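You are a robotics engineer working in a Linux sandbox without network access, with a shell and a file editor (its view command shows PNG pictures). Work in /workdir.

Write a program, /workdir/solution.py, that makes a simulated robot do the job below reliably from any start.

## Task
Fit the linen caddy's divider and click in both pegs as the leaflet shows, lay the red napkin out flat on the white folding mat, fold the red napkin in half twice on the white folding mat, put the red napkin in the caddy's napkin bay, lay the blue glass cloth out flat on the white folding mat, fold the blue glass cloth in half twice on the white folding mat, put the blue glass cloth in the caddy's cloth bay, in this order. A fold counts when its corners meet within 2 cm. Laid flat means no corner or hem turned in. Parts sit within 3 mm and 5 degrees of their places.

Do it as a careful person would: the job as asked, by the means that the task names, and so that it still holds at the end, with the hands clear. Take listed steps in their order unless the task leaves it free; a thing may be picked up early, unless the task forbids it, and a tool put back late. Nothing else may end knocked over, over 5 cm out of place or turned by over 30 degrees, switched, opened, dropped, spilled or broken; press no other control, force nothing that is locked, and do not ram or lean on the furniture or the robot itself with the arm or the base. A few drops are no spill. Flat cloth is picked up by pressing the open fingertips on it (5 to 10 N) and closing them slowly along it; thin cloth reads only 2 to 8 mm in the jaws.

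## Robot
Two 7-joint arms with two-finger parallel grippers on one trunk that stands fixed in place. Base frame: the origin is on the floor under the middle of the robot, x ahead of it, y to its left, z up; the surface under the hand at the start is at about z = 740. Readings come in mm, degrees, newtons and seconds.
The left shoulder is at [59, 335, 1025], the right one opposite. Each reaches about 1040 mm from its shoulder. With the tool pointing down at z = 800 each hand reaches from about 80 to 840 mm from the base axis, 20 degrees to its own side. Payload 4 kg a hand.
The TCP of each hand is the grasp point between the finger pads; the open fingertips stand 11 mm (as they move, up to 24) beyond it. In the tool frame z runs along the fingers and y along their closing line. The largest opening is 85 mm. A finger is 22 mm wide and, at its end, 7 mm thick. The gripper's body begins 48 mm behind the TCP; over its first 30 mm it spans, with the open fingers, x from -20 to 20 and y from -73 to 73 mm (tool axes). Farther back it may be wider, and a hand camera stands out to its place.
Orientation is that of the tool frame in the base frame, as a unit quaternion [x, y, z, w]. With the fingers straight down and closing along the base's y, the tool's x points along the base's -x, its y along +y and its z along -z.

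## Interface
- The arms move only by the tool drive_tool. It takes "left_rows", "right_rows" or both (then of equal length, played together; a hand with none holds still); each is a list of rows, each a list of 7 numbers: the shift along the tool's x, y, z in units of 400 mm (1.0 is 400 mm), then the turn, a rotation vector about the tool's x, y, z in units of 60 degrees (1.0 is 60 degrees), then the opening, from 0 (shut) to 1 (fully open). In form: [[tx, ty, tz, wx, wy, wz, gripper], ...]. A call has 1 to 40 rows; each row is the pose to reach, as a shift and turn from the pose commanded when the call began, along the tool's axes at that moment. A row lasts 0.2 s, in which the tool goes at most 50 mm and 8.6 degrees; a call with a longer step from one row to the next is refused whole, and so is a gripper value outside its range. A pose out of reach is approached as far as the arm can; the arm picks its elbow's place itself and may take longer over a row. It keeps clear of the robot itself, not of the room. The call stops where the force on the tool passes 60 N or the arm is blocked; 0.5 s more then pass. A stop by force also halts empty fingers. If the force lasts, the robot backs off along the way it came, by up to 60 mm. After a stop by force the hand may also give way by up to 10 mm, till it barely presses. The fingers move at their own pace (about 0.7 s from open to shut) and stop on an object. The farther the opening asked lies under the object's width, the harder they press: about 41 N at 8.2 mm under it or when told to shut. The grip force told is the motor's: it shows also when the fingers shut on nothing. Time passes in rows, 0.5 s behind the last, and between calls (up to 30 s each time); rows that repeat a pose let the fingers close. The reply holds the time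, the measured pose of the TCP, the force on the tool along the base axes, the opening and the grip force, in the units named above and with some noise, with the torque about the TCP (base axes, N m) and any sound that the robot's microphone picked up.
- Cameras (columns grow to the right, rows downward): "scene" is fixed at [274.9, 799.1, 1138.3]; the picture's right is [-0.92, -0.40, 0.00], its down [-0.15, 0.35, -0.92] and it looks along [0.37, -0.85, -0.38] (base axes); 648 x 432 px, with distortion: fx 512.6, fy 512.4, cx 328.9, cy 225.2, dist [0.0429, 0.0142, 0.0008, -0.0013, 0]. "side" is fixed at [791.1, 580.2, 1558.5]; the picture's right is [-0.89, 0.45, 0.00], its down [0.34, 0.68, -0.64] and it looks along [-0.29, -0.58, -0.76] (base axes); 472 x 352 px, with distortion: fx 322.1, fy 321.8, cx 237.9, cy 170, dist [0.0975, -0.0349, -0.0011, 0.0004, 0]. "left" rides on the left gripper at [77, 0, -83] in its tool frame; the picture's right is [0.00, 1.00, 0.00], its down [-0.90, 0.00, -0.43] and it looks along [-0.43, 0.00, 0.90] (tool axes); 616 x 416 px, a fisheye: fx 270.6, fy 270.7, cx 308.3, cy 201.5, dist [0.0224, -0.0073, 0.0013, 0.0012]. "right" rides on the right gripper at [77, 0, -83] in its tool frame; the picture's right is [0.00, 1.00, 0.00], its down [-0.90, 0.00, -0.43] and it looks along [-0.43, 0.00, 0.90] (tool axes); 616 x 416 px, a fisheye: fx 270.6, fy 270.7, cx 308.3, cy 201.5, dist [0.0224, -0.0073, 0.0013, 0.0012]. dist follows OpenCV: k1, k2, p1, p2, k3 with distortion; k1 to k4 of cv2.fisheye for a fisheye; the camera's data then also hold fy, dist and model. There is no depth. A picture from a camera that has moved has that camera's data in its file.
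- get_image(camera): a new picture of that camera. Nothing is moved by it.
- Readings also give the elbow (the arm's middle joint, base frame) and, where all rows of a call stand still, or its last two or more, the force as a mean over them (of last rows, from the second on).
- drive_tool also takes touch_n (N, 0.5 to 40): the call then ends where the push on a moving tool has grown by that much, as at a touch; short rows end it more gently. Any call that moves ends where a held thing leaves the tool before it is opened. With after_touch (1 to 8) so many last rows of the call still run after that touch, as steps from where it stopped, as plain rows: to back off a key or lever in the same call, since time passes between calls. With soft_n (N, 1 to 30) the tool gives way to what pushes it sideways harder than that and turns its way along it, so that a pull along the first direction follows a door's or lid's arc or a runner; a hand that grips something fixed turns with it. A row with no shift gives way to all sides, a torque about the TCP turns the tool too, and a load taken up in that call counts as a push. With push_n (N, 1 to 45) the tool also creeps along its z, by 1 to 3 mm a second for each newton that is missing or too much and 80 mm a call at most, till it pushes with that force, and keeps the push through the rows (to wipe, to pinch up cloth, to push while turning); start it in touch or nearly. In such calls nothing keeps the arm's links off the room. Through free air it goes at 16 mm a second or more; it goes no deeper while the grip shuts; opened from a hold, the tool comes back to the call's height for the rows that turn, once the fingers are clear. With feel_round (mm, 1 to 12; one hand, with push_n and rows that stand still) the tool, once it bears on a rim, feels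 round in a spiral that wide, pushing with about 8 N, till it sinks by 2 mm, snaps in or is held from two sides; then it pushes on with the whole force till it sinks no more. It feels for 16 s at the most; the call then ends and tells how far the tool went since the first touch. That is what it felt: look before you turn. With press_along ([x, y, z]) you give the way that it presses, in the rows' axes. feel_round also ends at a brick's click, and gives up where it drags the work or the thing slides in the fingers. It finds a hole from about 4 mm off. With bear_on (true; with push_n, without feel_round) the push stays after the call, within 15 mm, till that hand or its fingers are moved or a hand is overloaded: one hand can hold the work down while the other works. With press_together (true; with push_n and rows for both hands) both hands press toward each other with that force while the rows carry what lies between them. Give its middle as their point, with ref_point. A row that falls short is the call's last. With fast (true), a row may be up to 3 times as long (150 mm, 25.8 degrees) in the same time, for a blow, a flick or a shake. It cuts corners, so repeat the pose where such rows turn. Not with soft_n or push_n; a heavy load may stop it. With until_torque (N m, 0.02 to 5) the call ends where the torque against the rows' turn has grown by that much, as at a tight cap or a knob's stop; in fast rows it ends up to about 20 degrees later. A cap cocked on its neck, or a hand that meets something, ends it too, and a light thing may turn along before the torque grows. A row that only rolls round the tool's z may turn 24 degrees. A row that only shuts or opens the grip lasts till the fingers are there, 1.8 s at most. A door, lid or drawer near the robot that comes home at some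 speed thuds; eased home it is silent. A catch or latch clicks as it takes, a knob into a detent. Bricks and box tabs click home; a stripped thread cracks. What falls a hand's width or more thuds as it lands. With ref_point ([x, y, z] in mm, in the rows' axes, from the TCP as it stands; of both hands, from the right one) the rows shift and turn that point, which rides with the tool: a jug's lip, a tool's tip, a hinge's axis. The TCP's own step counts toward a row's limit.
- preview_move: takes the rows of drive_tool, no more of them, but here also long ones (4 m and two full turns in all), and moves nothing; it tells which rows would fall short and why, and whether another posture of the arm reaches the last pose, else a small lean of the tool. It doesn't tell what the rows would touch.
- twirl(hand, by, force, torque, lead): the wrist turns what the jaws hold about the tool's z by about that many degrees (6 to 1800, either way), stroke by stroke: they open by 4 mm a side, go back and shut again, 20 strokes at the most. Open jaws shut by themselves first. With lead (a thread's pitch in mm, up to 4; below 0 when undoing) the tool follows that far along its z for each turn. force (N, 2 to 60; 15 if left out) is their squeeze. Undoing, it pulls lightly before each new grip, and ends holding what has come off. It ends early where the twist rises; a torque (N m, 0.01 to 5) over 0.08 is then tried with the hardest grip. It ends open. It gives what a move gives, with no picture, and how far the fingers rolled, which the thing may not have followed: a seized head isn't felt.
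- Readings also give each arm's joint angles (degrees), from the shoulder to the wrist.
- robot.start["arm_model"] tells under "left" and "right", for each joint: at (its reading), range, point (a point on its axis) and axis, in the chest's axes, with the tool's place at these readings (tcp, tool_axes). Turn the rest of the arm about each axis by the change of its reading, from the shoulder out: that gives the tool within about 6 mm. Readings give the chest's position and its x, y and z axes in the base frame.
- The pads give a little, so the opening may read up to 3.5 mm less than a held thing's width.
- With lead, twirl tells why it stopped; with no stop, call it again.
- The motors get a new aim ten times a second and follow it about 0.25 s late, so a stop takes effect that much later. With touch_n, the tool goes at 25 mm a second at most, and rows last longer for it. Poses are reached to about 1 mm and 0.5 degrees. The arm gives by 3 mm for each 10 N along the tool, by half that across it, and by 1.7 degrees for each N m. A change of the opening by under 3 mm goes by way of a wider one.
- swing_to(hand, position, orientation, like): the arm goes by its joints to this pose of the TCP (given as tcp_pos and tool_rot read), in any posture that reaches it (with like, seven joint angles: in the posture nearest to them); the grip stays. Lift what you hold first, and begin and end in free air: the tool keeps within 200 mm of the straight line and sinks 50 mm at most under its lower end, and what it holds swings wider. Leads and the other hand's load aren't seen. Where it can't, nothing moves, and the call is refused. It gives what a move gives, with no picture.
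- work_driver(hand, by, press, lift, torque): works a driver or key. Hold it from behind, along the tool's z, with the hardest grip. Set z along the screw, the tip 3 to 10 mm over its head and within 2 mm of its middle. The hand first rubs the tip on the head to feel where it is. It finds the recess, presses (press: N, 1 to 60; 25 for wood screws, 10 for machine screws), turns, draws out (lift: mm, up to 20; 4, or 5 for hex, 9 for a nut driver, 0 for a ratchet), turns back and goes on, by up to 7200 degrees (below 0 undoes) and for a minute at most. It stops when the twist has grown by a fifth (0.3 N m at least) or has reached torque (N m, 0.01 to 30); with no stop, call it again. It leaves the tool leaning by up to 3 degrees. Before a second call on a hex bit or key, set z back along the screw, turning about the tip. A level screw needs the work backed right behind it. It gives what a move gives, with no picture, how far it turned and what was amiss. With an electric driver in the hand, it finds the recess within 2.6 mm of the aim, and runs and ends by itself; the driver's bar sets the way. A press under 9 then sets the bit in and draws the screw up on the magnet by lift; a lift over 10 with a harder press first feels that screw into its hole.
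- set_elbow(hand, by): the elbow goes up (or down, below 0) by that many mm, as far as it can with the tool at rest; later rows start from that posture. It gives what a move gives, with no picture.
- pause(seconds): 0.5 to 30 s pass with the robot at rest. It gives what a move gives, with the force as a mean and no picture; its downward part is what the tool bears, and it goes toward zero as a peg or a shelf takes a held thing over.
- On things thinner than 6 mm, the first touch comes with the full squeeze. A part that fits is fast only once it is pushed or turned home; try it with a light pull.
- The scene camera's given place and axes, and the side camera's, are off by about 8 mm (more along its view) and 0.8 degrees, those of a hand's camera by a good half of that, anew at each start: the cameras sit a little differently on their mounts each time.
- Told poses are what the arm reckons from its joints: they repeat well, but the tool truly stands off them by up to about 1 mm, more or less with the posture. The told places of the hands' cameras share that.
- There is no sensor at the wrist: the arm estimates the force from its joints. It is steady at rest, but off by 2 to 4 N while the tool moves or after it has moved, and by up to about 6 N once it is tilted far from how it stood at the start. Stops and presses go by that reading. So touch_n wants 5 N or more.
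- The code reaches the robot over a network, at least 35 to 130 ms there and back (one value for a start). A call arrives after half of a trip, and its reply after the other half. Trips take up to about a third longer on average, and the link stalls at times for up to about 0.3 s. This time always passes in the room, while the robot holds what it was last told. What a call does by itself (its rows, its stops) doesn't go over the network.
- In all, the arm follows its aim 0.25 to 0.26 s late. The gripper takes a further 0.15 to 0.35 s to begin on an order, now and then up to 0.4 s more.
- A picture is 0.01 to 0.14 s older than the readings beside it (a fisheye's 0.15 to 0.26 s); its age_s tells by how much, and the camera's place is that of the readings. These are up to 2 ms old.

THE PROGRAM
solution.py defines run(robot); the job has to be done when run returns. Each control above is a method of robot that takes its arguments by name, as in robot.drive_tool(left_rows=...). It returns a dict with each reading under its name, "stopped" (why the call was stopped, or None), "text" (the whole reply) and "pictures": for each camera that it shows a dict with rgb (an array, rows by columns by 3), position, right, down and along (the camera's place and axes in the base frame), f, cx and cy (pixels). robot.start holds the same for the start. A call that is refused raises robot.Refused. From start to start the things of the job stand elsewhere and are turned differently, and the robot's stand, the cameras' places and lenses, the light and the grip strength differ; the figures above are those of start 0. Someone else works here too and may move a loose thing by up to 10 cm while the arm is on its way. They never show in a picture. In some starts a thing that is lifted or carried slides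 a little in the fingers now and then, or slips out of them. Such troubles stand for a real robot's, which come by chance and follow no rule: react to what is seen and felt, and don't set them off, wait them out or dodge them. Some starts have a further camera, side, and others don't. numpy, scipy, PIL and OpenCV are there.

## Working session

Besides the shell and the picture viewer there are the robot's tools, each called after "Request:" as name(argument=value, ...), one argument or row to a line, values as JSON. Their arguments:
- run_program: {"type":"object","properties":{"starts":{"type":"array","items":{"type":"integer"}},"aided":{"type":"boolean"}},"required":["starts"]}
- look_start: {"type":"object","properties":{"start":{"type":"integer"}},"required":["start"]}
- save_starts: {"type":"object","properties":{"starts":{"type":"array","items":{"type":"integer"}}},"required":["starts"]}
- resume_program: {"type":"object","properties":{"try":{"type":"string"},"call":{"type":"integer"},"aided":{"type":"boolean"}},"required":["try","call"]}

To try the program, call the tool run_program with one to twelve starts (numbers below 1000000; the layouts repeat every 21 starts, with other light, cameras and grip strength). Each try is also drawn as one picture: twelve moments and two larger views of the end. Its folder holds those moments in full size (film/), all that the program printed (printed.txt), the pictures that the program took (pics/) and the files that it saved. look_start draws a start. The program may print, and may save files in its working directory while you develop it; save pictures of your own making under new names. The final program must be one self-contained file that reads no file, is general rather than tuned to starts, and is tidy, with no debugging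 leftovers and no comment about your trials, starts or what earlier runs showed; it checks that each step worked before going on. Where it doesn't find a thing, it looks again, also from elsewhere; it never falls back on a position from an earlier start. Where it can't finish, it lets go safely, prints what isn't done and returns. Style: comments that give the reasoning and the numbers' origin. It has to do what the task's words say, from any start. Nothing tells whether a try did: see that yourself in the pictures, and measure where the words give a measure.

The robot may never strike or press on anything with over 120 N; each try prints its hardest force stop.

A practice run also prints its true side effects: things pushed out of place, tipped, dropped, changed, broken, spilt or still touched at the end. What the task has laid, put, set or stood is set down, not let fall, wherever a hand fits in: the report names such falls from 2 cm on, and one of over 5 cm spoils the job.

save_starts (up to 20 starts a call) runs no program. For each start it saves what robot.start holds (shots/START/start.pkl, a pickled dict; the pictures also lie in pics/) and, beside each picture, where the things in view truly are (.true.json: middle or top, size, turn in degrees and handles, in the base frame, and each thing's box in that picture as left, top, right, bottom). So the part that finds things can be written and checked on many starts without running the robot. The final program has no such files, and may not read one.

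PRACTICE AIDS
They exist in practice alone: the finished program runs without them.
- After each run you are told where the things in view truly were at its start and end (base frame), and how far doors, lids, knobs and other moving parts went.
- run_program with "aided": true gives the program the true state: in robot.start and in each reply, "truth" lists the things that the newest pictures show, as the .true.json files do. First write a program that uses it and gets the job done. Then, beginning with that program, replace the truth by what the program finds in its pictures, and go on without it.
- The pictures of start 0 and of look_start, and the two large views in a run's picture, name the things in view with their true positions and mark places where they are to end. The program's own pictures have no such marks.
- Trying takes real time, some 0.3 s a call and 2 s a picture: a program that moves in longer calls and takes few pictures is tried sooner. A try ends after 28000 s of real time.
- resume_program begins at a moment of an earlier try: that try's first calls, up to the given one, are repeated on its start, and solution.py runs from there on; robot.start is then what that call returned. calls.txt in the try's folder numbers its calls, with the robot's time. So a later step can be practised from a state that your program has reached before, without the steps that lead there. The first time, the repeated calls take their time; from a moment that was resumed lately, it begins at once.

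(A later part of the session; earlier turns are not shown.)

```bash
cd /workdir; for d in runs/083_*; do echo "== $d"; grep -E "^DONE|needs doing|Carrying|Fitting|Laying out|FLAT|^ONCE|^TWICE|^STOWED|  (held|laid|smoothed|drawn|gripped|down|free) t|Traceback|ENOUGH|left behind" $d/log.txt | sed -E 's/ sides \[[^]]*\]//; s/(FLAT t[0-9]+).*/\1/; s/ top [0-9]+//; s/(left behind\? [0-9.]+).*/\1/' | grep -v "^   held" | cut -c1-130; done | head -330
```

```text
== runs/083_start4053
DONE finding the mat and the caddy 32.2
DONE fitting the divider 95.9
DONE clicking in the blue peg 142.6
Fitting the red peg: it slid from the fingers.
DONE clicking in the red peg 230.7
DONE folding and stowing the napkin 230.7
  FLAT t430
   laid t455 l(ahead -3 in 16 z 3/8) r(ahead -31 in 15 z 5/1)
   smoothed t469 l(ahead 0 in 5 z 6/6) r(ahead -15 in -0 z 19/1)
ONCE t=472 l(ahead 0 in 5 z 6/6) r(ahead -15 in -0 z 19/1)
   drawn t487 l(ahead 1 in 4 z 5/5) r(ahead -12 in 3 z 20/1)
   drawn t501 l(ahead 1 in 2 z 6/5) r(ahead -12 in 3 z 21/1)
ONCE t=507 l(ahead 1 in 2 z 6/5) r(ahead -12 in 3 z 21/1)
  left behind? 0.00
   laid t555 SPREAD 3d 37 L2-4 [[-6, -5], [-12, -3], [-21, -26]] z [1, 16, 14, 16]
   smoothed t572 SPREAD 3d 21 L2-4 [[-4, -2], [-6, -1], [-12, -13]] z [1, 12, 13, 12]
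TWICE t=578 SPREAD xy 18 3d 21 L2-4 [[-4, -2], [-6, -1], [-12, -13]] z [1, 12, 13, 12]
   drawn t592 SPREAD 3d 13 L2-4 [[0, 3], [-1, 6], [-4, 1]] z [1, 9, 12, 13]
TWICE t=597 SPREAD xy 6 3d 13 L2-4 [[0, 3], [-1, 6], [-4, 1]] z [1, 9, 12, 13]
   gripped t620 SPREAD 3d 11 L2-4 [[6, 0], [5, 3], [-2, 1]] z [1, 7, 10, 12]
   down t630 SPREAD 3d 14 L2-4 [[6, -6], [8, -2], [-5, 1]] z [3, 10, 13, 16]
   free t633 SPREAD 3d 16 L2-4 [[6, -6], [8, -2], [-6, 1]] z [3, 10, 14, 17]
STOWED t=642 SPREAD xy 15 3d 16 L2-4 [[6, -6], [3, -8], [-1, 6]] z [3, 10, 14, 17] in bay [-67. -78.] [82. 84.]
DONE folding and stowing the glass cloth 642.1
== runs/083_start4075
DONE finding the mat and the caddy 28.5
DONE fitting the divider 99.0
DONE clicking in the blue peg 154.9
DONE clicking in the red peg 197.9
  FLAT t433
   laid t463 l(ahead -17 in 2 z 16/25) r(ahead -18 in 16 z 1/1)
   smoothed t489 l(ahead -15 in -8 z 16/19) r(ahead -14 in 14 z 2/1)
ONCE t=495 l(ahead -15 in -8 z 16/19) r(ahead -14 in 14 z 2/1)
   drawn t509 l(ahead -15 in -13 z 14/23) r(ahead -14 in 14 z 2/1)
   drawn t528 l(ahead -19 in -15 z 16/18) r(ahead -2 in 14 z 2/1)
ONCE t=534 l(ahead -19 in -15 z 16/18) r(ahead -2 in 14 z 2/1)
  left behind? 0.00
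   laid t591 SPREAD 3d 33 L2-4 [[-17, 0], [-4, -11], [-32, -5]] z [1, 2, 2, 7]
   smoothed t607 SPREAD 3d 31 L2-4 [[-16, 0], [-2, -7], [-31, -2]] z [1, 2, 2, 6]
TWICE t=613 SPREAD xy 31 3d 31 L2-4 [[-16, 0], [-2, -7], [-31, -2]] z [1, 2, 2, 6]
   drawn t628 SPREAD 3d 31 L2-4 [[-15, 1], [1, -6], [-26, 8]] z [1, 1, 1, 5]
TWICE t=633 SPREAD xy 30 3d 31 L2-4 [[-15, 1], [1, -6], [-26, 8]] z [1, 1, 1, 5]
   gripped t664 SPREAD 3d 31 L2-4 [[-11, 0], [3, -7], [-24, 7]] z [1, 2, 1, 5]
   down t672 SPREAD 3d 42 L2-4 [[-18, -2], [-11, -12], [-37, 19]] z [3, 4, 5, 3]
   free t675 SPREAD 3d 43 L2-4 [[-18, -2], [-11, -12], [-38, 19]] z [3, 4, 5, 3]
STOWED t=688 SPREAD xy 43 3d 43 L2-4 [[1, 18], [11, 12], [-21, 37]] z [3, 4, 5, 3] in bay [-82. -90.] [98. 94.]
DONE folding and stowing the napkin 688.5
DONE folding and stowing the glass cloth 688.5
== runs/083_start4098
DONE finding the mat and the caddy 32.3
DONE fitting the divider 93.7
DONE clicking in the blue peg 132.7
DONE clicking in the red peg 170.3
DONE folding and stowing the napkin 170.3
Laying out the blue cloth: it slid from the fingers.
  FLAT t355
   laid t379 l(ahead -5 in 7 z 10/12) r(ahead -7 in 2 z 3/1)
   smoothed t392 l(ahead 0 in 2 z 8/6) r(ahead -5 in -2 z 2/1)
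ONCE t=397 l(ahead 0 in 2 z 8/6) r(ahead -5 in -2 z 2/1)
ONCE t=410 l(ahead 2 in 7 z 7/8) r(ahead -7 in -5 z 1/1)
   drawn t428 l(ahead 16 in 8 z 2/6) r(ahead -1 in -7 z 1/1)
   drawn t440 l(ahead 13 in 7 z 4/6) r(ahead -1 in -7 z 1/1)
ONCE t=448 l(ahead 13 in 7 z 4/6) r(ahead -1 in -7 z 1/1)
ONCE t=463 l(ahead 1 in 4 z 10/9) r(ahead 1 in -4 z 1/1)
  left behind? 0.00
   laid t503 SPREAD 3d 37 L2-4 [[-8, 4], [-2, -7], [-25, -22]] z [1, 3, 14, 17]
   smoothed t519 SPREAD 3d 24 L2-4 [[-7, 4], [-1, -4], [-18, -14]] z [1, 4, 9, 8]
TWICE t=526 SPREAD xy 23 3d 24 L2-4 [[-7, 4], [-1, -4], [-18, -14]] z [1, 4, 9, 8]
   drawn t540 SPREAD 3d 18 L2-4 [[-5, 8], [5, 5], [-12, -1]] z [1, 3, 7, 8]
TWICE t=546 SPREAD xy 18 3d 18 L2-4 [[-5, 8], [5, 5], [-12, -1]] z [1, 3, 7, 8]
   gripped t573 SPREAD 3d 24 L2-4 [[0, 6], [11, 3], [-12, -1]] z [1, 3, 6, 9]
   down t583 SPREAD 3d 26 L2-4 [[-6, 2], [2, -4], [-24, -6]] z [3, 5, 13, 8]
   free t586 SPREAD 3d 27 L2-4 [[-6, 2], [2, -4], [-25, -6]] z [3, 6, 13, 8]
The blue cloth needs doing again: the blue cloth is not to be seen.
ENOUGH
== runs/083_start4120
DONE finding the mat and the caddy 28.1
DONE fitting the divider 98.4
DONE clicking in the blue peg 142.3
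DONE clicking in the red peg 179.7
  FLAT t364
   laid t390 l(ahead -7 in 10 z 5/1) r(ahead -19 in 0 z 2/1)
   smoothed t398 l(ahead -1 in 5 z 6/1) r(ahead -18 in -3 z 1/1)
ONCE t=404 l(ahead -1 in 5 z 6/1) r(ahead -18 in -3 z 1/1)
   drawn t421 l(ahead 3 in 0 z 7/1) r(ahead -10 in -1 z 1/1)
   drawn t433 l(ahead -2 in -1 z 7/1) r(ahead -9 in -1 z 1/1)
ONCE t=440 l(ahead -2 in -1 z 7/1) r(ahead -9 in -1 z 1/1)
  left behind? 0.00
   laid t478 SPREAD 3d 44 L2-4 [[-5, -10], [-5, -24], [-31, -29]] z [1, 3, 15, 13]
   smoothed t495 SPREAD 3d 31 L2-4 [[-5, -9], [1, -15], [-18, -17]] z [1, 2, 10, 19]
TWICE t=501 SPREAD xy 25 3d 31 L2-4 [[-5, -9], [1, -15], [-18, -17]] z [1, 2, 10, 19]
   drawn t517 SPREAD 3d 27 L2-4 [[-1, -1], [11, 0], [-12, 0]] z [1, 2, 5, 19]
TWICE t=523 SPREAD xy 23 3d 27 L2-4 [[-1, -1], [11, 0], [-12, 0]] z [1, 2, 5, 19]
   gripped t554 SPREAD 3d 24 L2-4 [[2, -2], [15, 2], [-5, 2]] z [1, 1, 5, 18]
   down t561 SPREAD 3d 34 L2-4 [[-11, -4], [-13, 0], [-30, -2]] z [3, 4, 12, 19]
   free t564 SPREAD 3d 34 L2-4 [[-11, -4], [-13, 0], [-30, -2]] z [3, 4, 12, 20]
STOWED t=576 SPREAD xy 30 3d 34 L2-4 [[3, 11], [-1, 13], [0, 30]] z [3, 4, 12, 20] in bay [-82. -80.] [77. 79.]
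DONE folding and stowing the napkin 576.3
DONE folding and stowing the glass cloth 576.3
== runs/083_start4142
DONE finding the mat and the caddy 30.4
DONE fitting the divider 94.5
DONE clicking in the blue peg 143.5
DONE clicking in the red peg 182.1
DONE folding and stowing the napkin 182.1
  FLAT t459
   laid t508 l(ahead -19 in 24 z 16/3) r(ahead -16 in 5 z 47/41)
   smoothed t519 l(ahead 3 in 12 z 15/3) r(ahead -3 in 1 z 7/6)
ONCE t=525 l(ahead 3 in 12 z 15/3) r(ahead -3 in 1 z 7/6)
ONCE t=539 l(ahead -1 in 6 z 15/3) r(ahead 0 in 5 z 6/4)
ONCE t=553 l(ahead -5 in 5 z 15/4) r(ahead -3 in 7 z 9/9)
   drawn t573 l(ahead -1 in 5 z 15/3) r(ahead -2 in 5 z 9/9)
ONCE t=580 l(ahead -1 in 5 z 15/3) r(ahead -2 in 5 z 9/9)
ONCE t=592 l(ahead -1 in 5 z 15/3) r(ahead -5 in 3 z 7/7)
  left behind? 0.00
   laid t647 SPREAD 3d 40 L2-4 [[6, -11], [-6, -19], [-13, -38]] z [11, 4, 9, 8]
   smoothed t662 SPREAD 3d 39 L2-4 [[7, -12], [2, -11], [-8, -38]] z [9, 2, 3, 7]
TWICE t=665 SPREAD xy 39 3d 39 L2-4 [[7, -12], [2, -11], [-8, -38]] z [9, 2, 3, 7]
   drawn t681 SPREAD 3d 21 L2-4 [[10, -8], [4, 3], [1, -17]] z [3, 1, 1, 8]
TWICE t=687 SPREAD xy 20 3d 21 L2-4 [[10, -8], [4, 3], [1, -17]] z [3, 1, 1, 8]
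   gripped t712 SPREAD 3d 22 L2-4 [[12, -7], [6, 4], [3, -17]] z [3, 1, 1, 8]
   down t722 SPREAD 3d 19 L2-4 [[7, -9], [-1, -8], [-10, -14]] z [11, 7, 8, 16]
   free t726 SPREAD 3d 19 L2-4 [[7, -9], [-1, -8], [-10, -13]] z [11, 7, 8, 16]
STOWED t=735 SPREAD xy 17 3d 19 L2-4 [[10, -6], [8, 2], [12, 11]] z [11, 7, 8, 16] in bay [-79. -83.] [85. 85.]
DONE folding and stowing the glass cloth 734.6
== runs/083_start4166
DONE finding the mat and the caddy 30.9
DONE fitting the divider 94.2
DONE clicking in the blue peg 147.1
DONE clicking in the red peg 182.4
  FLAT t328
   laid t352 l(ahead -11 in 10 z 7/4) r(ahead -10 in 2 z 9/10)
   smoothed t365 l(ahead -8 in 3 z 4/3) r(ahead -3 in 1 z 8/7)
ONCE t=369 l(ahead -8 in 3 z 4/3) r(ahead -3 in 1 z 8/7)
   drawn t383 l(ahead -8 in 3 z 4/3) r(ahead -2 in -1 z 8/7)
   drawn t397 l(ahead -6 in 2 z 4/3) r(ahead -1 in -2 z 8/7)
ONCE t=402 l(ahead -6 in 2 z 4/3) r(ahead -1 in -2 z 8/7)
  left behind? 0.00
   laid t434 SPREAD 3d 23 L2-4 [[-3, -1], [-11, -16], [-11, -13]] z [8, 7, 12, 24]
   smoothed t450 SPREAD 3d 20 L2-4 [[-4, 0], [-9, -14], [-1, 0]] z [6, 5, 5, 16]
TWICE t=456 SPREAD xy 17 3d 20 L2-4 [[-4, 0], [-9, -14], [-1, 0]] z [6, 5, 5, 16]
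   drawn t468 SPREAD 3d 25 L2-4 [[-4, -1], [-6, -13], [4, 7]] z [6, 5, 5, 16]
TWICE t=474 SPREAD xy 22 3d 25 L2-4 [[-4, -1], [-6, -13], [4, 7]] z [6, 5, 5, 16]
   gripped t501 SPREAD 3d 26 L2-4 [[-3, -1], [-5, -12], [6, 9]] z [4, 4, 4, 15]
   down t512 SPREAD 3d 31 L2-4 [[-2, 0], [5, -25], [3, -10]] z [63, 64, 54, 81]
   free t514 SPREAD 3d 30 L2-4 [[-2, 0], [5, -25], [2, -13]] z [65, 65, 55, 82]
STOWED t=526 SPREAD xy 26 3d 30 L2-4 [[1, 2], [19, -17], [10, -8]] z [65, 65, 55, 82] in bay [-137.  -68.] [13. 95.]
The red cloth needs doing again: it has not come down inside its bay.
The red cloth needs doing again: the red cloth is not to be seen.
Laying out the red cloth: the fingers missed the cloth.
Laying out the red cloth: the fingers missed the cloth.
The red cloth needs doing again: the red cloth is not to be seen.
Laying out the red cloth: the fingers missed the cloth.
ENOUGH
== runs/083_start4189
DONE finding the mat and the caddy 30.8
DONE fitting the divider 96.0
DONE clicking in the blue peg 143.7
DONE clicking in the red peg 186.9
DONE folding and stowing the napkin 186.9
Laying out the blue cloth: it slid from the fingers.
ENOUGH
== runs/083_start4211
DONE finding the mat and the caddy 33.0
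DONE fitting the divider 96.9
Fitting the blue peg: the fingers missed the blue peg.
DONE clicking in the blue peg 246.7
DONE clicking in the red peg 288.7
  FLAT t494
   laid t518 l(ahead -7 in 24 z 5/1) r(ahead -27 in 18 z 12/2)
   smoothed t534 l(ahead -4 in 2 z 5/1) r(ahead -12 in -0 z 19/1)
ONCE t=540 l(ahead -4 in 2 z 5/1) r(ahead -12 in -0 z 19/1)
   drawn t553 l(ahead -1 in 1 z 6/1) r(ahead -10 in 2 z 19/1)
   drawn t567 l(ahead 1 in 2 z 7/1) r(ahead -10 in 2 z 19/1)
ONCE t=572 l(ahead 1 in 2 z 7/1) r(ahead -10 in 2 z 19/1)
  left behind? 0.00
   laid t616 SPREAD 3d 45 L2-4 [[-9, -10], [-14, -11], [-36, -22]] z [1, 14, 12, 18]
   smoothed t632 SPREAD 3d 24 L2-4 [[-7, -8], [-10, -9], [-19, -2]] z [1, 10, 9, 16]
TWICE t=638 SPREAD xy 19 3d 24 L2-4 [[-7, -8], [-10, -9], [-19, -2]] z [1, 10, 9, 16]
   drawn t650 SPREAD 3d 21 L2-4 [[-5, -6], [-4, -2], [-15, 9]] z [1, 7, 8, 12]
TWICE t=656 SPREAD xy 18 3d 21 L2-4 [[-5, -6], [-4, -2], [-15, 9]] z [1, 7, 8, 12]
   gripped t677 SPREAD 3d 22 L2-4 [[-2, -8], [-1, -5], [-16, 7]] z [1, 8, 10, 14]
   down t684 SPREAD 3d 33 L2-4 [[-9, -11], [-14, -14], [-30, 0]] z [3, 12, 11, 16]
   free t688 SPREAD 3d 34 L2-4 [[-9, -11], [-14, -14], [-31, 0]] z [3, 12, 11, 16]
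STOWED t=699 SPREAD xy 31 3d 34 L2-4 [[11, 10], [13, 15], [-1, 31]] z [3, 12, 11, 16] in bay [-79. -83.] [80. 77.]
DONE folding and stowing the napkin 698.9
DONE folding and stowing the glass cloth 698.9
== runs/083_start4234
DONE finding the mat and the caddy 31.4
DONE fitting the divider 96.3
DONE clicking in the blue peg 139.1
DONE clicking in the red peg 176.9
DONE folding and stowing the napkin 176.9
Laying out the blue cloth: the fingers missed the cloth.
Laying out the blue cloth: the arms would not reach.
Laying out the blue cloth: the arms would not reach.
 142:0.0(2.4 1.9) 152:0.1(2.4 1.9) 163:2.3(2.4 1.9) 172:0.9(2.4 1.9) 182:1.1(2.4 1.9) 192:0.4(2.4 1.9) 202:0.5(2.4 1.9) 212:1.0(2.
== runs/083_start4256
DONE finding the mat and the caddy 31.3
DONE fitting the divider 94.1
DONE clicking in the blue peg 154.6
Fitting the red peg: the red peg is not where it was.
DONE clicking in the red peg 273.9
  FLAT t481
   laid t503 l(ahead -7 in 15 z 14/1) r(ahead -8 in 7 z 9/1)
   smoothed t516 l(ahead 7 in 14 z 13/1) r(ahead 4 in 4 z 5/1)
ONCE t=521 l(ahead 7 in 14 z 13/1) r(ahead 4 in 4 z 5/1)
   drawn t538 l(ahead 10 in 14 z 13/1) r(ahead 7 in 4 z 3/1)
   drawn t555 l(ahead 12 in 13 z 12/1) r(ahead 7 in 4 z 3/1)
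ONCE t=559 l(ahead 12 in 13 z 12/1) r(ahead 7 in 4 z 3/1)
ONCE t=573 l(ahead 8 in 12 z 13/1) r(ahead 8 in 4 z 3/1)
ONCE t=588 l(ahead 8 in 12 z 13/1) r(ahead 0 in 3 z 4/1)
  left behind? 0.00
   laid t651 SPREAD 3d 46 L2-4 [[-4, 3], [-13, 3], [-31, -29]] z [1, 4, 10, 18]
   smoothed t663 SPREAD 3d 28 L2-4 [[-4, 3], [-12, 3], [-18, -14]] z [1, 3, 9, 18]
TWICE t=668 SPREAD xy 23 3d 28 L2-4 [[-4, 3], [-12, 3], [-18, -14]] z [1, 3, 9, 18]
   drawn t685 SPREAD 3d 20 L2-4 [[-2, 4], [-2, 12], [-7, 0]] z [1, 1, 6, 20]
TWICE t=690 SPREAD xy 13 3d 20 L2-4 [[-2, 4], [-2, 12], [-7, 0]] z [1, 1, 6, 20]
   gripped t714 SPREAD 3d 21 L2-4 [[-1, 4], [1, 12], [-7, -1]] z [1, 1, 5, 20]
   down t722 SPREAD 3d 32 L2-4 [[-14, 6], [-16, 10], [-28, 1]] z [3, 4, 10, 19]
   free t724 SPREAD 3d 33 L2-4 [[-14, 6], [-16, 10], [-29, 1]] z [3, 4, 10, 19]
STOWED t=734 SPREAD xy 29 3d 33 L2-4 [[-6, 14], [-10, 16], [-2, 29]] z [3, 4, 10, 19] in bay [-82. -83.] [81. 81.]
DONE folding and stowing the napkin 734.5
DONE folding and stowing the glass cloth 734.5
== runs/083_start4279
DONE finding the mat and the caddy 32.9
DONE fitting the divider 95.3
DONE clicking in the blue peg 156.4
DONE clicking in the red peg 196.2
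DONE folding and stowing the napkin 196.2
  FLAT t408
   laid t445 l(ahead -28 in 13 z 15/5) r(ahead -8 in 12 z 9/7)
   smoothed t459 l(ahead -17 in 2 z 16/5) r(ahead -4 in 3 z 5/7)
ONCE t=465 l(ahead -17 in 2 z 16/5) r(ahead -4 in 3 z 5/7)
   drawn t484 l(ahead -4 in 4 z 17/3) r(ahead -1 in -2 z 6/5)
   drawn t498 l(ahead -4 in 4 z 17/3) r(ahead 1 in -1 z 6/4)
ONCE t=504 l(ahead -4 in 4 z 17/3) r(ahead 1 in -1 z 6/4)
  left behind? 0.00
   laid t553 SPREAD 3d 30 L2-4 [[-9, -3], [1, -16], [-15, -18]] z [4, 17, 18, 23]
   smoothed t568 SPREAD 3d 20 L2-4 [[-5, 2], [10, -11], [-3, -6]] z [4, 10, 7, 11]
TWICE t=571 SPREAD xy 20 3d 20 L2-4 [[-5, 2], [10, -11], [-3, -6]] z [4, 10, 7, 11]
   drawn t585 SPREAD 3d 18 L2-4 [[-5, 11], [10, 2], [3, 14]] z [3, 9, 6, 11]
TWICE t=590 SPREAD xy 17 3d 18 L2-4 [[-5, 11], [10, 2], [3, 14]] z [3, 9, 6, 11]
   gripped t621 SPREAD 3d 19 L2-4 [[-5, 10], [11, 1], [-2, 14]] z [3, 9, 6, 11]
   down t632 SPREAD 3d 25 L2-4 [[-14, 2], [1, -6], [-18, 9]] z [4, 12, 10, 12]
   free t635 SPREAD 3d 25 L2-4 [[-14, 2], [1, -6], [-18, 9]] z [4, 12, 10, 12]
STOWED t=644 SPREAD xy 25 3d 25 L2-4 [[3, 14], [-6, -1], [10, 18]] z [4, 12, 10, 12] in bay [-70. -83.] [84. 81.]
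DONE folding and stowing the glass cloth 644.1
== runs/083_start4301
DONE finding the mat and the caddy 30.6
DONE fitting the divider 96.5
DONE clicking in the blue peg 144.9
Fitting the red peg: it slid from the fingers.
DONE clicking in the red peg 235.1
  FLAT t419
   laid t444 l(ahead -2 in 16 z 10/1) r(ahead -11 in -1 z 8/1)
   smoothed t453 l(ahead 2 in 5 z 3/1) r(ahead -12 in -5 z 7/1)
ONCE t=459 l(ahead 2 in 5 z 3/1) r(ahead -12 in -5 z 7/1)
   drawn t473 l(ahead 3 in 3 z 3/1) r(ahead -9 in -5 z 6/1)
   drawn t486 l(ahead 2 in 3 z 2/1) r(ahead -9 in -5 z 6/1)
ONCE t=493 l(ahead 2 in 3 z 2/1) r(ahead -9 in -5 z 6/1)
  left behind? 0.00
   laid t530 SPREAD 3d 47 L2-4 [[3, -19], [-1, -18], [-27, -38]] z [1, 7, 11, 10]
   smoothed t547 SPREAD 3d 33 L2-4 [[3, -18], [0, -17], [-13, -24]] z [1, 6, 11, 20]
TWICE t=553 SPREAD xy 27 3d 33 L2-4 [[3, -18], [0, -17], [-13, -24]] z [1, 6, 11, 20]
   drawn t570 SPREAD 3d 24 L2-4 [[4, -18], [4, -12], [-11, -4]] z [1, 6, 9, 19]
TWICE t=575 SPREAD xy 21 3d 24 L2-4 [[4, -18], [4, -12], [-11, -4]] z [1, 6, 9, 19]
   gripped t598 SPREAD 3d 26 L2-4 [[9, -19], [9, -13], [-7, -5]] z [1, 5, 10, 20]
   down t605 SPREAD 3d 34 L2-4 [[-1, -19], [-8, -17], [-28, -9]] z [3, 9, 12, 21]
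   free t608 SPREAD 3d 34 L2-4 [[-1, -19], [-8, -17], [-28, -9]] z [3, 9, 12, 21]
STOWED t=615 SPREAD xy 29 3d 34 L2-4 [[19, 2], [17, 9], [7, 28]] z [3, 9, 12, 21] in bay [-83. -82.] [74. 78.]
DONE folding and stowing the napkin 615.1
DONE folding and stowing the glass cloth 615.1
```

```bash
cd /workdir; awk '/   free t586/{f=1} f' runs/083_start4098/log.txt | cut -c1-200 | head -24; echo; grep -n "caddy seen" runs/083_start4166/log.txt; awk '/   free t514/{f=1} f' runs/083_start4166/log.txt | grep -vE "^   q|CHECK" | cut -c1-170 | head -50; ls runs/083_start4098/look* | grep jpg | tail -22 | tr '\n' ' '
```

```text
   free t586 SPREAD 3d 27 L2-4 [[-6, 2], [2, -4], [-25, -6]] z [3, 6, 13, 8]
sockets 0.58 [393.9 368.7 792. ] [546.4 242.8 792. ] 4
   caddy seen [399.7 220.4] -39.5 true [488.0, 270.0] 0.0 ['blue', 'red']
LOOK 16 blue None
  TRUTH  t=598 [[59, 235, 13], [53, 243, 6], [55, 237, 3], [60, 262, 8]] open 0.27 top 29 d [12, 7, 25, 27, 10, 20]
LOOK 17 blue None
  TRUTH  t=602 [[59, 235, 13], [53, 243, 6], [55, 237, 3], [60, 262, 8]] open 0.27 top 29 d [12, 7, 25, 27, 10, 20]
LOOK 18 blue None
  TRUTH  t=607 [[59, 235, 13], [53, 243, 6], [55, 237, 3], [60, 262, 8]] open 0.27 top 29 d [12, 7, 25, 27, 10, 20]
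LOOK 19 blue None
  TRUTH  t=612 [[59, 235, 13], [53, 243, 6], [55, 237, 3], [60, 262, 8]] open 0.27 top 29 d [12, 7, 25, 27, 10, 20]
LOOK 20 blue None
  TRUTH  t=617 [[59, 235, 13], [53, 243, 6], [55, 237, 3], [60, 262, 8]] open 0.27 top 29 d [12, 7, 25, 27, 10, 20]
The blue cloth needs doing again: the blue cloth is not to be seen.
sockets 0.73 [391.8 367.1 792. ] [585.1 368.4 792. ] 7
   caddy seen [489.2 257.1] 0.4 true [488.0, 270.0] 0.0 ['blue', 'red']
LOOK 21 blue area 0.26 box [158.6 177.3] whole False
  TRUTH  t=629 [[59, 235, 13], [53, 243, 6], [55, 237, 3], [60, 262, 8]] open 0.27 top 29 d [12, 7, 25, 27, 10, 20]
LOOK 22 blue area 0.29 box [152.4 171.4] whole True
  TRUTH  t=633 [[59, 235, 13], [53, 243, 6], [55, 237, 3], [60, 262, 8]] open 0.27 top 29 d [12, 7, 25, 27, 10, 20]
   q hover {'l': [-2, 20, 33, 103, -16, 51, 22], 'r': [52, 73, 22, 23, -22, 73, 17]}
 MOVE drag [-1] [('c3', -29, -63, 'z8')]
  pinched [('r', 'W52', 'lean11', 2.9)]  r:c3[-56, -30, 14]
LOOK 23 blue area 0.26 box [259.8 127.6] whole True

9:   caddy seen [537.3 203.3] 0.1 true [537.0, 215.0] 0.0 []
23:   caddy seen [538.2 209.7] -0.2 true [538.0, 222.0] 0.0 []
38:   caddy seen [538.3 209.8] -0.5 true [538.0, 222.0] 0.0 []
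61:   caddy seen [537.2 208.7] -0.1 true [538.0, 222.0] 0.0 ['blue', 'red']
160:   caddy seen [474.1 169.3] -31.2 true [538.0, 222.0] 0.0 ['blue', 'red']
169:   caddy seen [538.1 210.6] -0.2 true [538.0, 222.0] 0.0 ['blue', 'red']
176:   caddy seen [547.  139.1] 13.9 true [538.0, 222.0] 0.0 ['blue', 'red']
189:   caddy seen [539.7 204.1] 0.1 true [538.0, 222.0] 0.0 ['blue', 'red']
217:   caddy seen [577.2 254.1] -17.2 true [581.0, 271.0] -17.0 ['blue', 'red']
   free t514 SPREAD 3d 30 L2-4 [[-2, 0], [5, -25], [2, -13]] z [65, 65, 55, 82]
sockets 0.69 [443.5 321.6 792. ] [633.4 321.1 792. ] 7
   caddy seen [538.1 210.6] -0.2 true [538.0, 222.0] 0.0 ['blue', 'red']
LOOK 13 red area 0.17 box [140. 167.] whole True
  TRUTH  t=526 [[-169, 311, 82], [-179, 319, 65], [-178, 321, 65], [-160, 302, 55]] open 0.14 top 82 d [21, 2, 28, 29, 21, 27]
STOWED t=526 sides [140, 197, 139, 126] SPREAD xy 26 3d 30 L2-4 [[1, 2], [19, -17], [10, -8]] z [65, 65, 55, 82] top 82 in bay [-137.  -68.] [13. 95.]
The red cloth needs doing again: it has not come down inside its bay.
sockets 0.31 [422.4 222.3 792. ] [618.3 270.9 792. ] 6
   caddy seen [547.  139.1] 13.9 true [538.0, 222.0] 0.0 ['blue', 'red']
LOOK 14 red None
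  TRUTH  t=539 [[-169, 311, 82], [-179, 319, 65], [-178, 321, 65], [-160, 302, 55]] open 0.14 top 82 d [21, 2, 28, 29, 21, 27]
LOOK 15 red None
  TRUTH  t=545 [[-169, 311, 82], [-179, 319, 65], [-178, 321, 65], [-160, 302, 55]] open 0.14 top 82 d [21, 2, 28, 29, 21, 27]
LOOK 16 red None
  TRUTH  t=548 [[-169, 311, 82], [-179, 319, 65], [-178, 321, 65], [-160, 302, 55]] open 0.14 top 82 d [21, 2, 28, 29, 21, 27]
LOOK 17 red None
  TRUTH  t=553 [[-169, 311, 82], [-179, 319, 65], [-178, 321, 65], [-160, 302, 55]] open 0.14 top 82 d [21, 2, 28, 29, 21, 27]
LOOK 18 red None
  TRUTH  t=558 [[-169, 311, 82], [-179, 319, 65], [-178, 321, 65], [-160, 302, 55]] open 0.14 top 82 d [21, 2, 28, 29, 21, 27]
The red cloth needs doing again: the red cloth is not to be seen.
sockets 0.71 [443.5 314.6 792. ] [635.4 315.  792. ] 9
   caddy seen [539.7 204.1] 0.1 true [538.0, 222.0] 0.0 ['blue', 'red']
LOOK 19 red area 0.16 box [152.5 149. ] whole True
  TRUTH  t=568 [[-169, 311, 82], [-179, 319, 65], [-178, 321, 65], [-160, 302, 55]] open 0.14 top 82 d [21, 2, 28, 29, 21, 27]
   elbow right 20 dt 1.3 [44, 54, -15, 67, 12, 59, -62]
 MOVE drag [0.5] [('c3', 66, 105, 'z55')]
  pinched [('r', 'W52', 'lean0', 0.0)]  r:c0[-51, -74, 54]
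Laying out the red cloth: the fingers missed the cloth.
LOOK 20 red area 0.10 box [121.9 119.9] whole True
  TRUTH  t=603 [[-103, 350, 74], [-133, 360, 72], [-131, 363, 73], [-132, 344, 55]] open 0.13 top 74 d [31, 3, 26, 35, 30, 23]
 MOVE drag [0.5] [('c0', 76, 63, 'z74')]
  pinched [('r', 'W52', 'lean0', 0.0)]  r:c0[-46, -46, 39]
  pinched [('r', 'W61', 'lean0', 0.0)]  r:c0[-25, -79, 33]
  pinched [('r', 'W70', 'lean0', 0.0)]  r:c0[-26, -69, 33]
Laying out the red cloth: the fingers missed the cloth.
LOOK 21 red None
  TRUTH  t=652 [[-55, 391, 51], [-86, 412, 65], [-83, 416, 68], [-92, 399, 51]] open 0.13 top 68 d [39, 5, 25, 37, 41, 20]
LOOK 22 red None
  TRUTH  t=657 [[-55, 391, 51], [-86, 412, 65], [-83, 416, 68], [-92, 399, 51]] open 0.13 top 68 d [39, 5, 25, 37, 41, 20]
LOOK 23 red None
  TRUTH  t=661 [[-55, 391, 51], [-86, 412, 65], [-83, 416, 68], [-92, 399, 51]] open 0.13 top 68 d [39, 5, 25, 37, 41, 20]
LOOK 24 red None
  TRUTH  t=666 [[-55, 391, 51], [-86, 412, 65], [-83, 416, 68], [-92, 399, 51]] open 0.13 top 68 d [39, 5, 25, 37, 41, 20]
LOOK 25 red None
  TRUTH  t=670 [[-55, 391, 51], [-86, 412, 65], [-83, 416, 68], [-92, 399, 51]] open 0.13 top 68 d [39, 5, 25, 37, 41, 20]
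The red cloth needs doing again: the red cloth is not to be seen.
sockets 0.72 [517.  388.6 792. ] [702.7 331.2 792. ] 10
   caddy seen [577.2 254.1] -17.2 true [581.0, 271.0] -17.0 ['blue', 'red']
LOOK 26 red area 0.15 box [153.2 118.2] whole True
  TRUTH  t=681 [[-55, 391, 51], [-86, 412, 65], [-83, 416, 68], [-92, 399, 51]] open 0.13 top 68 d [39, 5, 25, 37, 41, 20]
runs/083_start4098/look06.jpg runs/083_start4098/look07.jpg runs/083_start4098/look08.jpg runs/083_start4098/look09.jpg runs/083_start4098/look10.jpg runs/083_start4098/look11.jpg runs/083_start4098/look12.jpg runs/083_start4098/look13.jpg runs/083_start4098/look14.jpg runs/083_start4098/look15.jpg runs/083_start4098/look16.jpg runs/083_start4098/look17.jpg runs/083_start4098/look18.jpg runs/083_start4098/look19.jpg runs/083_start4098/look20.jpg runs/083_start4098/look21.jpg runs/083_start4098/look22.jpg runs/083_start4098/look23.jpg runs/083_start4098/look24.jpg runs/083_start4098/look25.jpg runs/083_start4098/look26.jpg runs/083_start4098/look27.jpg 
```

```bash
cd /workdir; cat dev/sheet.py; python3 dev/sheet.py 200 8 '083*4189/look*.jpg'; cp view/a.png view/b.png;  python3 dev/sheet.py 200 8 '083*4234/look*.jpg'
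```

```text
import sys,glob,cv2,numpy as np,os
fs=[f for a in sys.argv[3:] for f in sorted(glob.glob('/workdir/runs/'+a),key=os.path.getmtime)]
H=int(sys.argv[1]); n=int(sys.argv[2]); ims=[]
for f in fs:
    im=cv2.imread(f); 
    if 'snap' in f and 'scene' in f: im=im[100:400,130:530]
    im=cv2.resize(im,(int(im.shape[1]*H/im.shape[0]),H)); cv2.putText(im,os.path.basename(f)[:-4],(3,H-5),0,0.5,(0,255,255),1); ims.append(im)
rows=[np.hstack(ims[k:k+n]) for k in range(0,len(ims),n)]; W=max(r.shape[1] for r in rows)
cv2.imwrite('/workdir/view/a.png',np.vstack([np.pad(r,((0,0),(0,W-r.shape[1]),(0,0))) for r in rows]))
```

View /workdir/view/b.png

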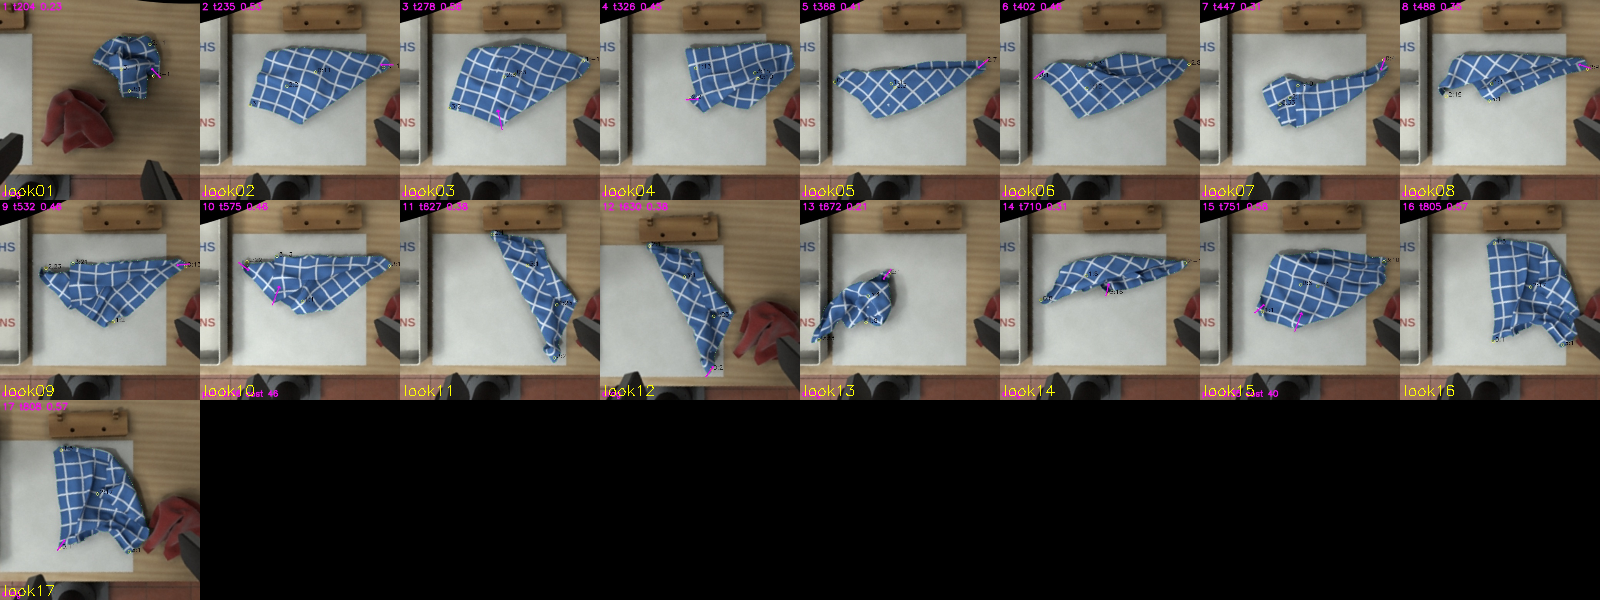

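View /workdir/view/a.png

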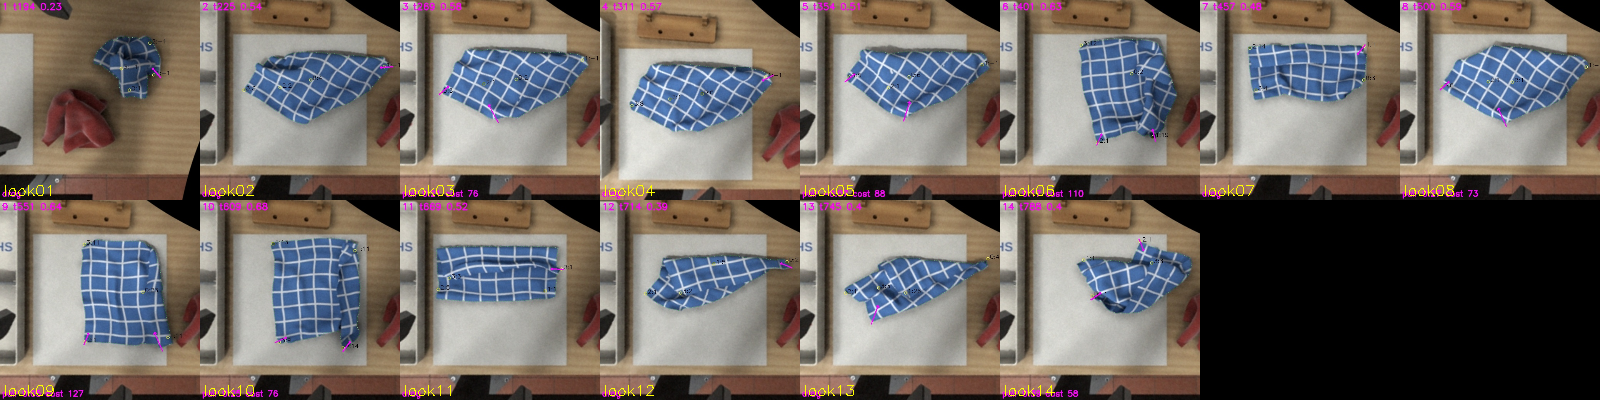

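```bash
cd /workdir; sed -n '/^class Caddy/,/^def peg_silhouette/p' src/40_find.py | head -130; grep -h -B1 "caddy seen" runs/083*/log.txt | grep -v "^--" | paste - - | grep "'red'\]" | sed -E 's/ 792. //g; s/sockets //; s/\[.blue.*//; s/ +/ /g' | cut -c1-120
```

```text
class Caddy:
    """The caddy's frame, from its red and blue socket. x runs from red to blue, y toward the sockets."""

    def __init__(self, red, blue):
        self.x = unit(at(blue - red, 0))
        self.y = np.cross(UP, self.x)
        self.middle = at((red + blue) / 2 - SOCKET_ASIDE * self.y, CADDY_FLOOR)

    def socket(self, colour):
        return at(self.middle + SOCKET_ASIDE * self.y + self.x * SOCKET_ALONG * (1 if colour == 'blue' else -1), CADDY_RIM)

    def bay(self, colour):
        """Napkins go beside the red socket and cloths beside the blue one, as the floor's lettering says."""
        return self.middle + self.x * BAY_ALONG * (1 if colour == 'blue' else -1)

    def local(self, points):
        return (np.asarray(points) - self.middle) @ np.array([self.x, self.y, UP]).T

    def shifted(self, shift):
        return Caddy(self.socket('red') + shift, self.socket('blue') + shift)

    def obstacles(self):
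        corners = [self.middle + 194.5 * a * self.x + 97.5 * b * self.y for a, b in ((-1, -1), (1, -1), (1, 1), (-1, 1))]
        return [(corners[k - 1], corners[k], 2, CADDY_RIM) for k in range(4)] + [
            (self.middle - 94 * self.y, self.middle + 94 * self.y, 3, CADDY_FLOOR + 50)] + [
            (self.socket(colour), self.socket(colour), 15, CADDY_RIM + 20) for colour in ('red', 'blue')]


def find_caddy(pictures, centre, half, pegged=()):
    """The best red and blue pair at the sockets' spacing. Open sockets show a hole, pegged ones a cap."""
    pairs = []
    for cam in pictures:
        found = [spots(cam, colour, centre, half, *((CADDY_RIM + 12, 11, False) if colour in pegged else (CADDY_RIM, 4.5, True)))
                 for colour in ('red', 'blue')]
        for (one, red), (other, blue) in itertools.product(*found):
            miss = abs(np.linalg.norm((blue - red)[:2]) - 2 * SOCKET_ALONG)
            if miss < (12 if pegged else 6):
                pairs.append((min(one, other) - miss / 50, red, blue))
    if not pairs:
        return None
    score, red, blue = max(pairs, key=lambda pair: pair[0])
    print('sockets', round(score, 2), red.round(1), blue.round(1), len(pairs))  #DEV
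    caddy = Caddy(red, blue)
    # A hole shows its place better than a cap on its collar does.
    return caddy.shifted(red - caddy.socket('red')) if list(pegged) == ['blue'] else caddy


def find_divider(pictures, centre, half, lies):
    """The divider around a point, in one of several lies (height of its middle, pitch, roll)."""
    steps, seeds, yaws = np.arange(-half, half + 1, 7), [], np.arange(0, 360, 8)
    ring = np.array([0 * UP] + [80 * heading(a) for a in range(0, 360, 20)])
    for z, pitch, roll in lies:
        places = grid(centre[0] + steps, centre[1] + steps, z)
        grey = np.array([shown(cam, 'grey', places[:, None] + ring) for cam in pictures]) > 0.5
        # A steel table top has the same colour, but all around as well.
        places = places[grey[..., 0].any(0) & (grey[..., 1:].mean(2).max(0) < 0.3)]
        turns = grid(yaws[:23] if roll == 0 else yaws, pitch, roll)
        seeds += [np.r_[place, angles] for place in places for angles in turns]
    if not seeds:
        return None
    # One picture can't tell a tilt from a shift.
    spread = (5, 5, 0, 4, 0, 0) if len(pictures) == 1 or len(lies) == 1 else (5, 5, 5, 4, 4, 12)
    pose, score = fitted(DIVIDER_SHAPE, pictures, 'grey', seeds, spread, keep=5)
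    print('divider', pose.round(1), round(score, 2), len(seeds))  #DEV
    return pose if score > (0.3 if len(lies) == 1 else 0.5) else None


def fit_peg(pictures, colour, point, floor):
    """A peg near a point: on its stem, on its cap or on its side. Standing wins a near tie."""
    fits = [fitted(peg_silhouette, pictures, colour, grid(point[0] + np.arange(-12, 13, 4), point[1] + np.arange(-12, 13, 4),
                                                          floor + height, yaws, pitch, 0), (3, 3, 0, swing, 0, 0), keep)
            for height, pitch, yaws, swing, keep in ((14, 0, 0, 0, 1), (14, 180, 0, 0, 1),
                                                     (9.7, PEG_LYING, np.arange(0, 360, 30), 15, 3))]
    print('  peg', colour, [(f[0][:5].round().tolist(), round(f[1], 2)) for f in fits])  #DEV
    pose, score = max(fits, key=lambda fit: fit[1] + 0.03 * (fit[0][4] == 0))
    # A round letter has a peg's silhouette too, but it isn't filled.
    inside = np.array([shown(cam, colour, pose[:3] + grid(*[(-4, 0, 4)] * 3)) for cam in pictures])
    return pose, score * (np.nansum(inside) / max(np.isfinite(inside).sum(), 1)) ** 2


def find_peg(pictures, colour, centre, half, floor, ruled_out):
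    """The loose peg of a colour. Print, sockets and cloth don't keep a peg's silhouette from all sides."""
    def crowded(place):
        around = place + np.array([radius * heading(a) for radius in (30, 40) for a in range(0, 360, 15)])
        return np.median([np.mean(shown(cam, colour, around) > 0.5) for cam in pictures
                          if shown(cam, colour, place[None])[0] > 0.5] or [1]) > 0.15

    places = []
    for _, place in sorted((spot for cam in pictures for spot in spots(cam, colour, centre, half, TABLE + 17, 9, False)),
                           key=lambda spot: -spot[0]):
        if all(length((place - other)[:2]) > 22 for other in places + ruled_out) and not crowded(place):
            places.append(place)
    fits = [fit_peg(pictures, colour, place, floor(place)) for place in places[:4]]
    pose, score = max((fit for fit in fits if all(length((fit[0][:3] - other)[:2]) > 22 for other in ruled_out)),
                      key=lambda fit: fit[1], default=(None, 0))
    return pose if score > 0.33 else None
0.64 [442.2 371.9] [632. 371.4] 1	 caddy seen [536.8 261. ] -0.2 true [538.0, 274.0] 0.0 
0.65 [443.2 372.2] [633. 371.5] 4	 caddy seen [537.7 261.2] -0.2 true [538.0, 274.0] 0.0 
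0.63 [443.1 372.5] [632.3 371.7] 7	 caddy seen [537.2 261.4] -0.2 true [538.0, 274.0] 0.0 
0.66 [339.6 272.3] [529.7 271.4] 7	 caddy seen [434.1 161.2] -0.3 true [437.0, 173.0] 0.0 
0.63 [339.6 271.8] [528.7 270. ] 7	 caddy seen [433.1 160.2] -0.6 true [437.0, 173.0] 0.0 
0.61 [340.1 271.9] [528.3 269.9] 7	 caddy seen [433. 160.2] -0.6 true [437.0, 173.0] 0.0 
0.11 [381. 411. 792.] [581.2 368.8] 2	 caddy seen [458.2 281.6] -11.9 true [488.0, 270.0] 0.0 
0.65 [393.9 369.9] [584. 369.9] 3	 caddy seen [489. 259.2] -0.0 true [488.0, 270.0] 0.0 
0.58 [393.9 368.7] [546.4 242.8] 4	 caddy seen [399.7 220.4] -39.5 true [488.0, 270.0] 0.0 
0.73 [391.8 367.1] [585.1 368.4] 7	 caddy seen [489.2 257.1] 0.4 true [488.0, 270.0] 0.0 
0.63 [441.1 264.9] [630.1 265.4] 5	 caddy seen [535.8 154.5] 0.1 true [537.0, 169.0] 0.0 
0.64 [441.6 264.7] [630.7 265.1] 5	 caddy seen [536.5 154.2] 0.1 true [537.0, 169.0] 0.0 
0.64 [441.2 264.7] [630.4 265.1] 6	 caddy seen [536.1 154.2] 0.1 true [537.0, 169.0] 0.0 
0.7 [492.9 223. ] [685.6 222. ] 4	 caddy seen [588.7 111.8] -0.3 true [588.0, 122.0] 0.0 
0.68 [494.3 221.2] [686.2 220.8] 3	 caddy seen [590. 110.3] -0.1 true [588.0, 122.0] 0.0 
0.65 [493.4 221.3] [683.4 220.9] 9	 caddy seen [588.2 110.4] -0.1 true [588.0, 122.0] 0.0 
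0.63 [443.3 319.4] [631.3 319.3] 6	 caddy seen [537.2 208.7] -0.1 true [538.0, 222.0] 0.0 
0.25 [444.3 316.8] [618.7 211.1] 5	 caddy seen [474.1 169.3] -31.2 true [538.0, 222.0] 0.0 
0.69 [443.5 321.6] [633.4 321.1] 7	 caddy seen [538.1 210.6] -0.2 true [538.0, 222.0] 0.0 
0.31 [422.4 222.3] [618.3 270.9] 6	 caddy seen [547. 139.1] 13.9 true [538.0, 222.0] 0.0 
0.71 [443.5 314.6] [635.4 315. ] 9	 caddy seen [539.7 204.1] 0.1 true [538.0, 222.0] 0.0 
0.72 [517. 388.6] [702.7 331.2] 10	 caddy seen [577.2 254.1] -17.2 true [581.0, 271.0] -17.0 
0.25 [541.9 313.6] [716.3 229.1] 3	 caddy seen [580.9 171.7] -25.8 true [636.0, 213.0] 0.0 
0.64 [542.9 370.3] [733.1 369.6] 3	 caddy seen [637.6 259.3] -0.2 true [638.0, 272.0] 0.0 
0.65 [543. 370.6] [733.1 369.7] 3	 caddy seen [637.6 259.5] -0.3 true [638.0, 272.0] 0.0 
0.62 [544. 370.9] [733.1 370.2] 4	 caddy seen [638.1 259.9] -0.2 true [638.0, 272.0] 0.0 
0.25 [391. 271.1] [566.1 165.5] 5	 caddy seen [421.4 123.5] -31.1 true [487.0, 173.0] 0.0 
0.63 [494.4 369.9] [683.6 368.7] 3	 caddy seen [588.3 258.6] -0.4 true [588.0, 271.0] 0.0 
0.69 [495.1 371. ] [687. 369.1] 3	 caddy seen [590. 259.3] -0.6 true [588.0, 272.0] -1.0 
0.7 [494.2 371.1] [687. 369.2] 4	 caddy seen [589.5 259.4] -0.6 true [588.0, 272.0] -1.0 
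0.65 [392.4 406. ] [581.4 405.5] 1	 caddy seen [486.7 295. ] -0.1 true [487.0, 309.0] 0.0 
0.65 [393.1 406.1] [582. 405.4] 1	 caddy seen [487.2 295. ] -0.2 true [487.0, 309.0] 0.0 
0.64 [392.7 405.9] [581.6 405.4] 5	 caddy seen [486.8 295. ] -0.2 true [487.0, 309.0] 0.0 
0.7 [491.2 270.6] [684. 271.4] 4	 caddy seen [588.1 160.3] 0.2 true [588.0, 174.0] 0.0 
0.64 [491.6 270.6] [680.8 271.4] 6	 caddy seen [586.6 160.3] 0.2 true [588.0, 174.0] 0.0 
0.68 [492.2 270.4] [684.2 271.4] 7	 caddy seen [588.8 160.2] 0.3 true [588.0, 174.0] 0.0 
```

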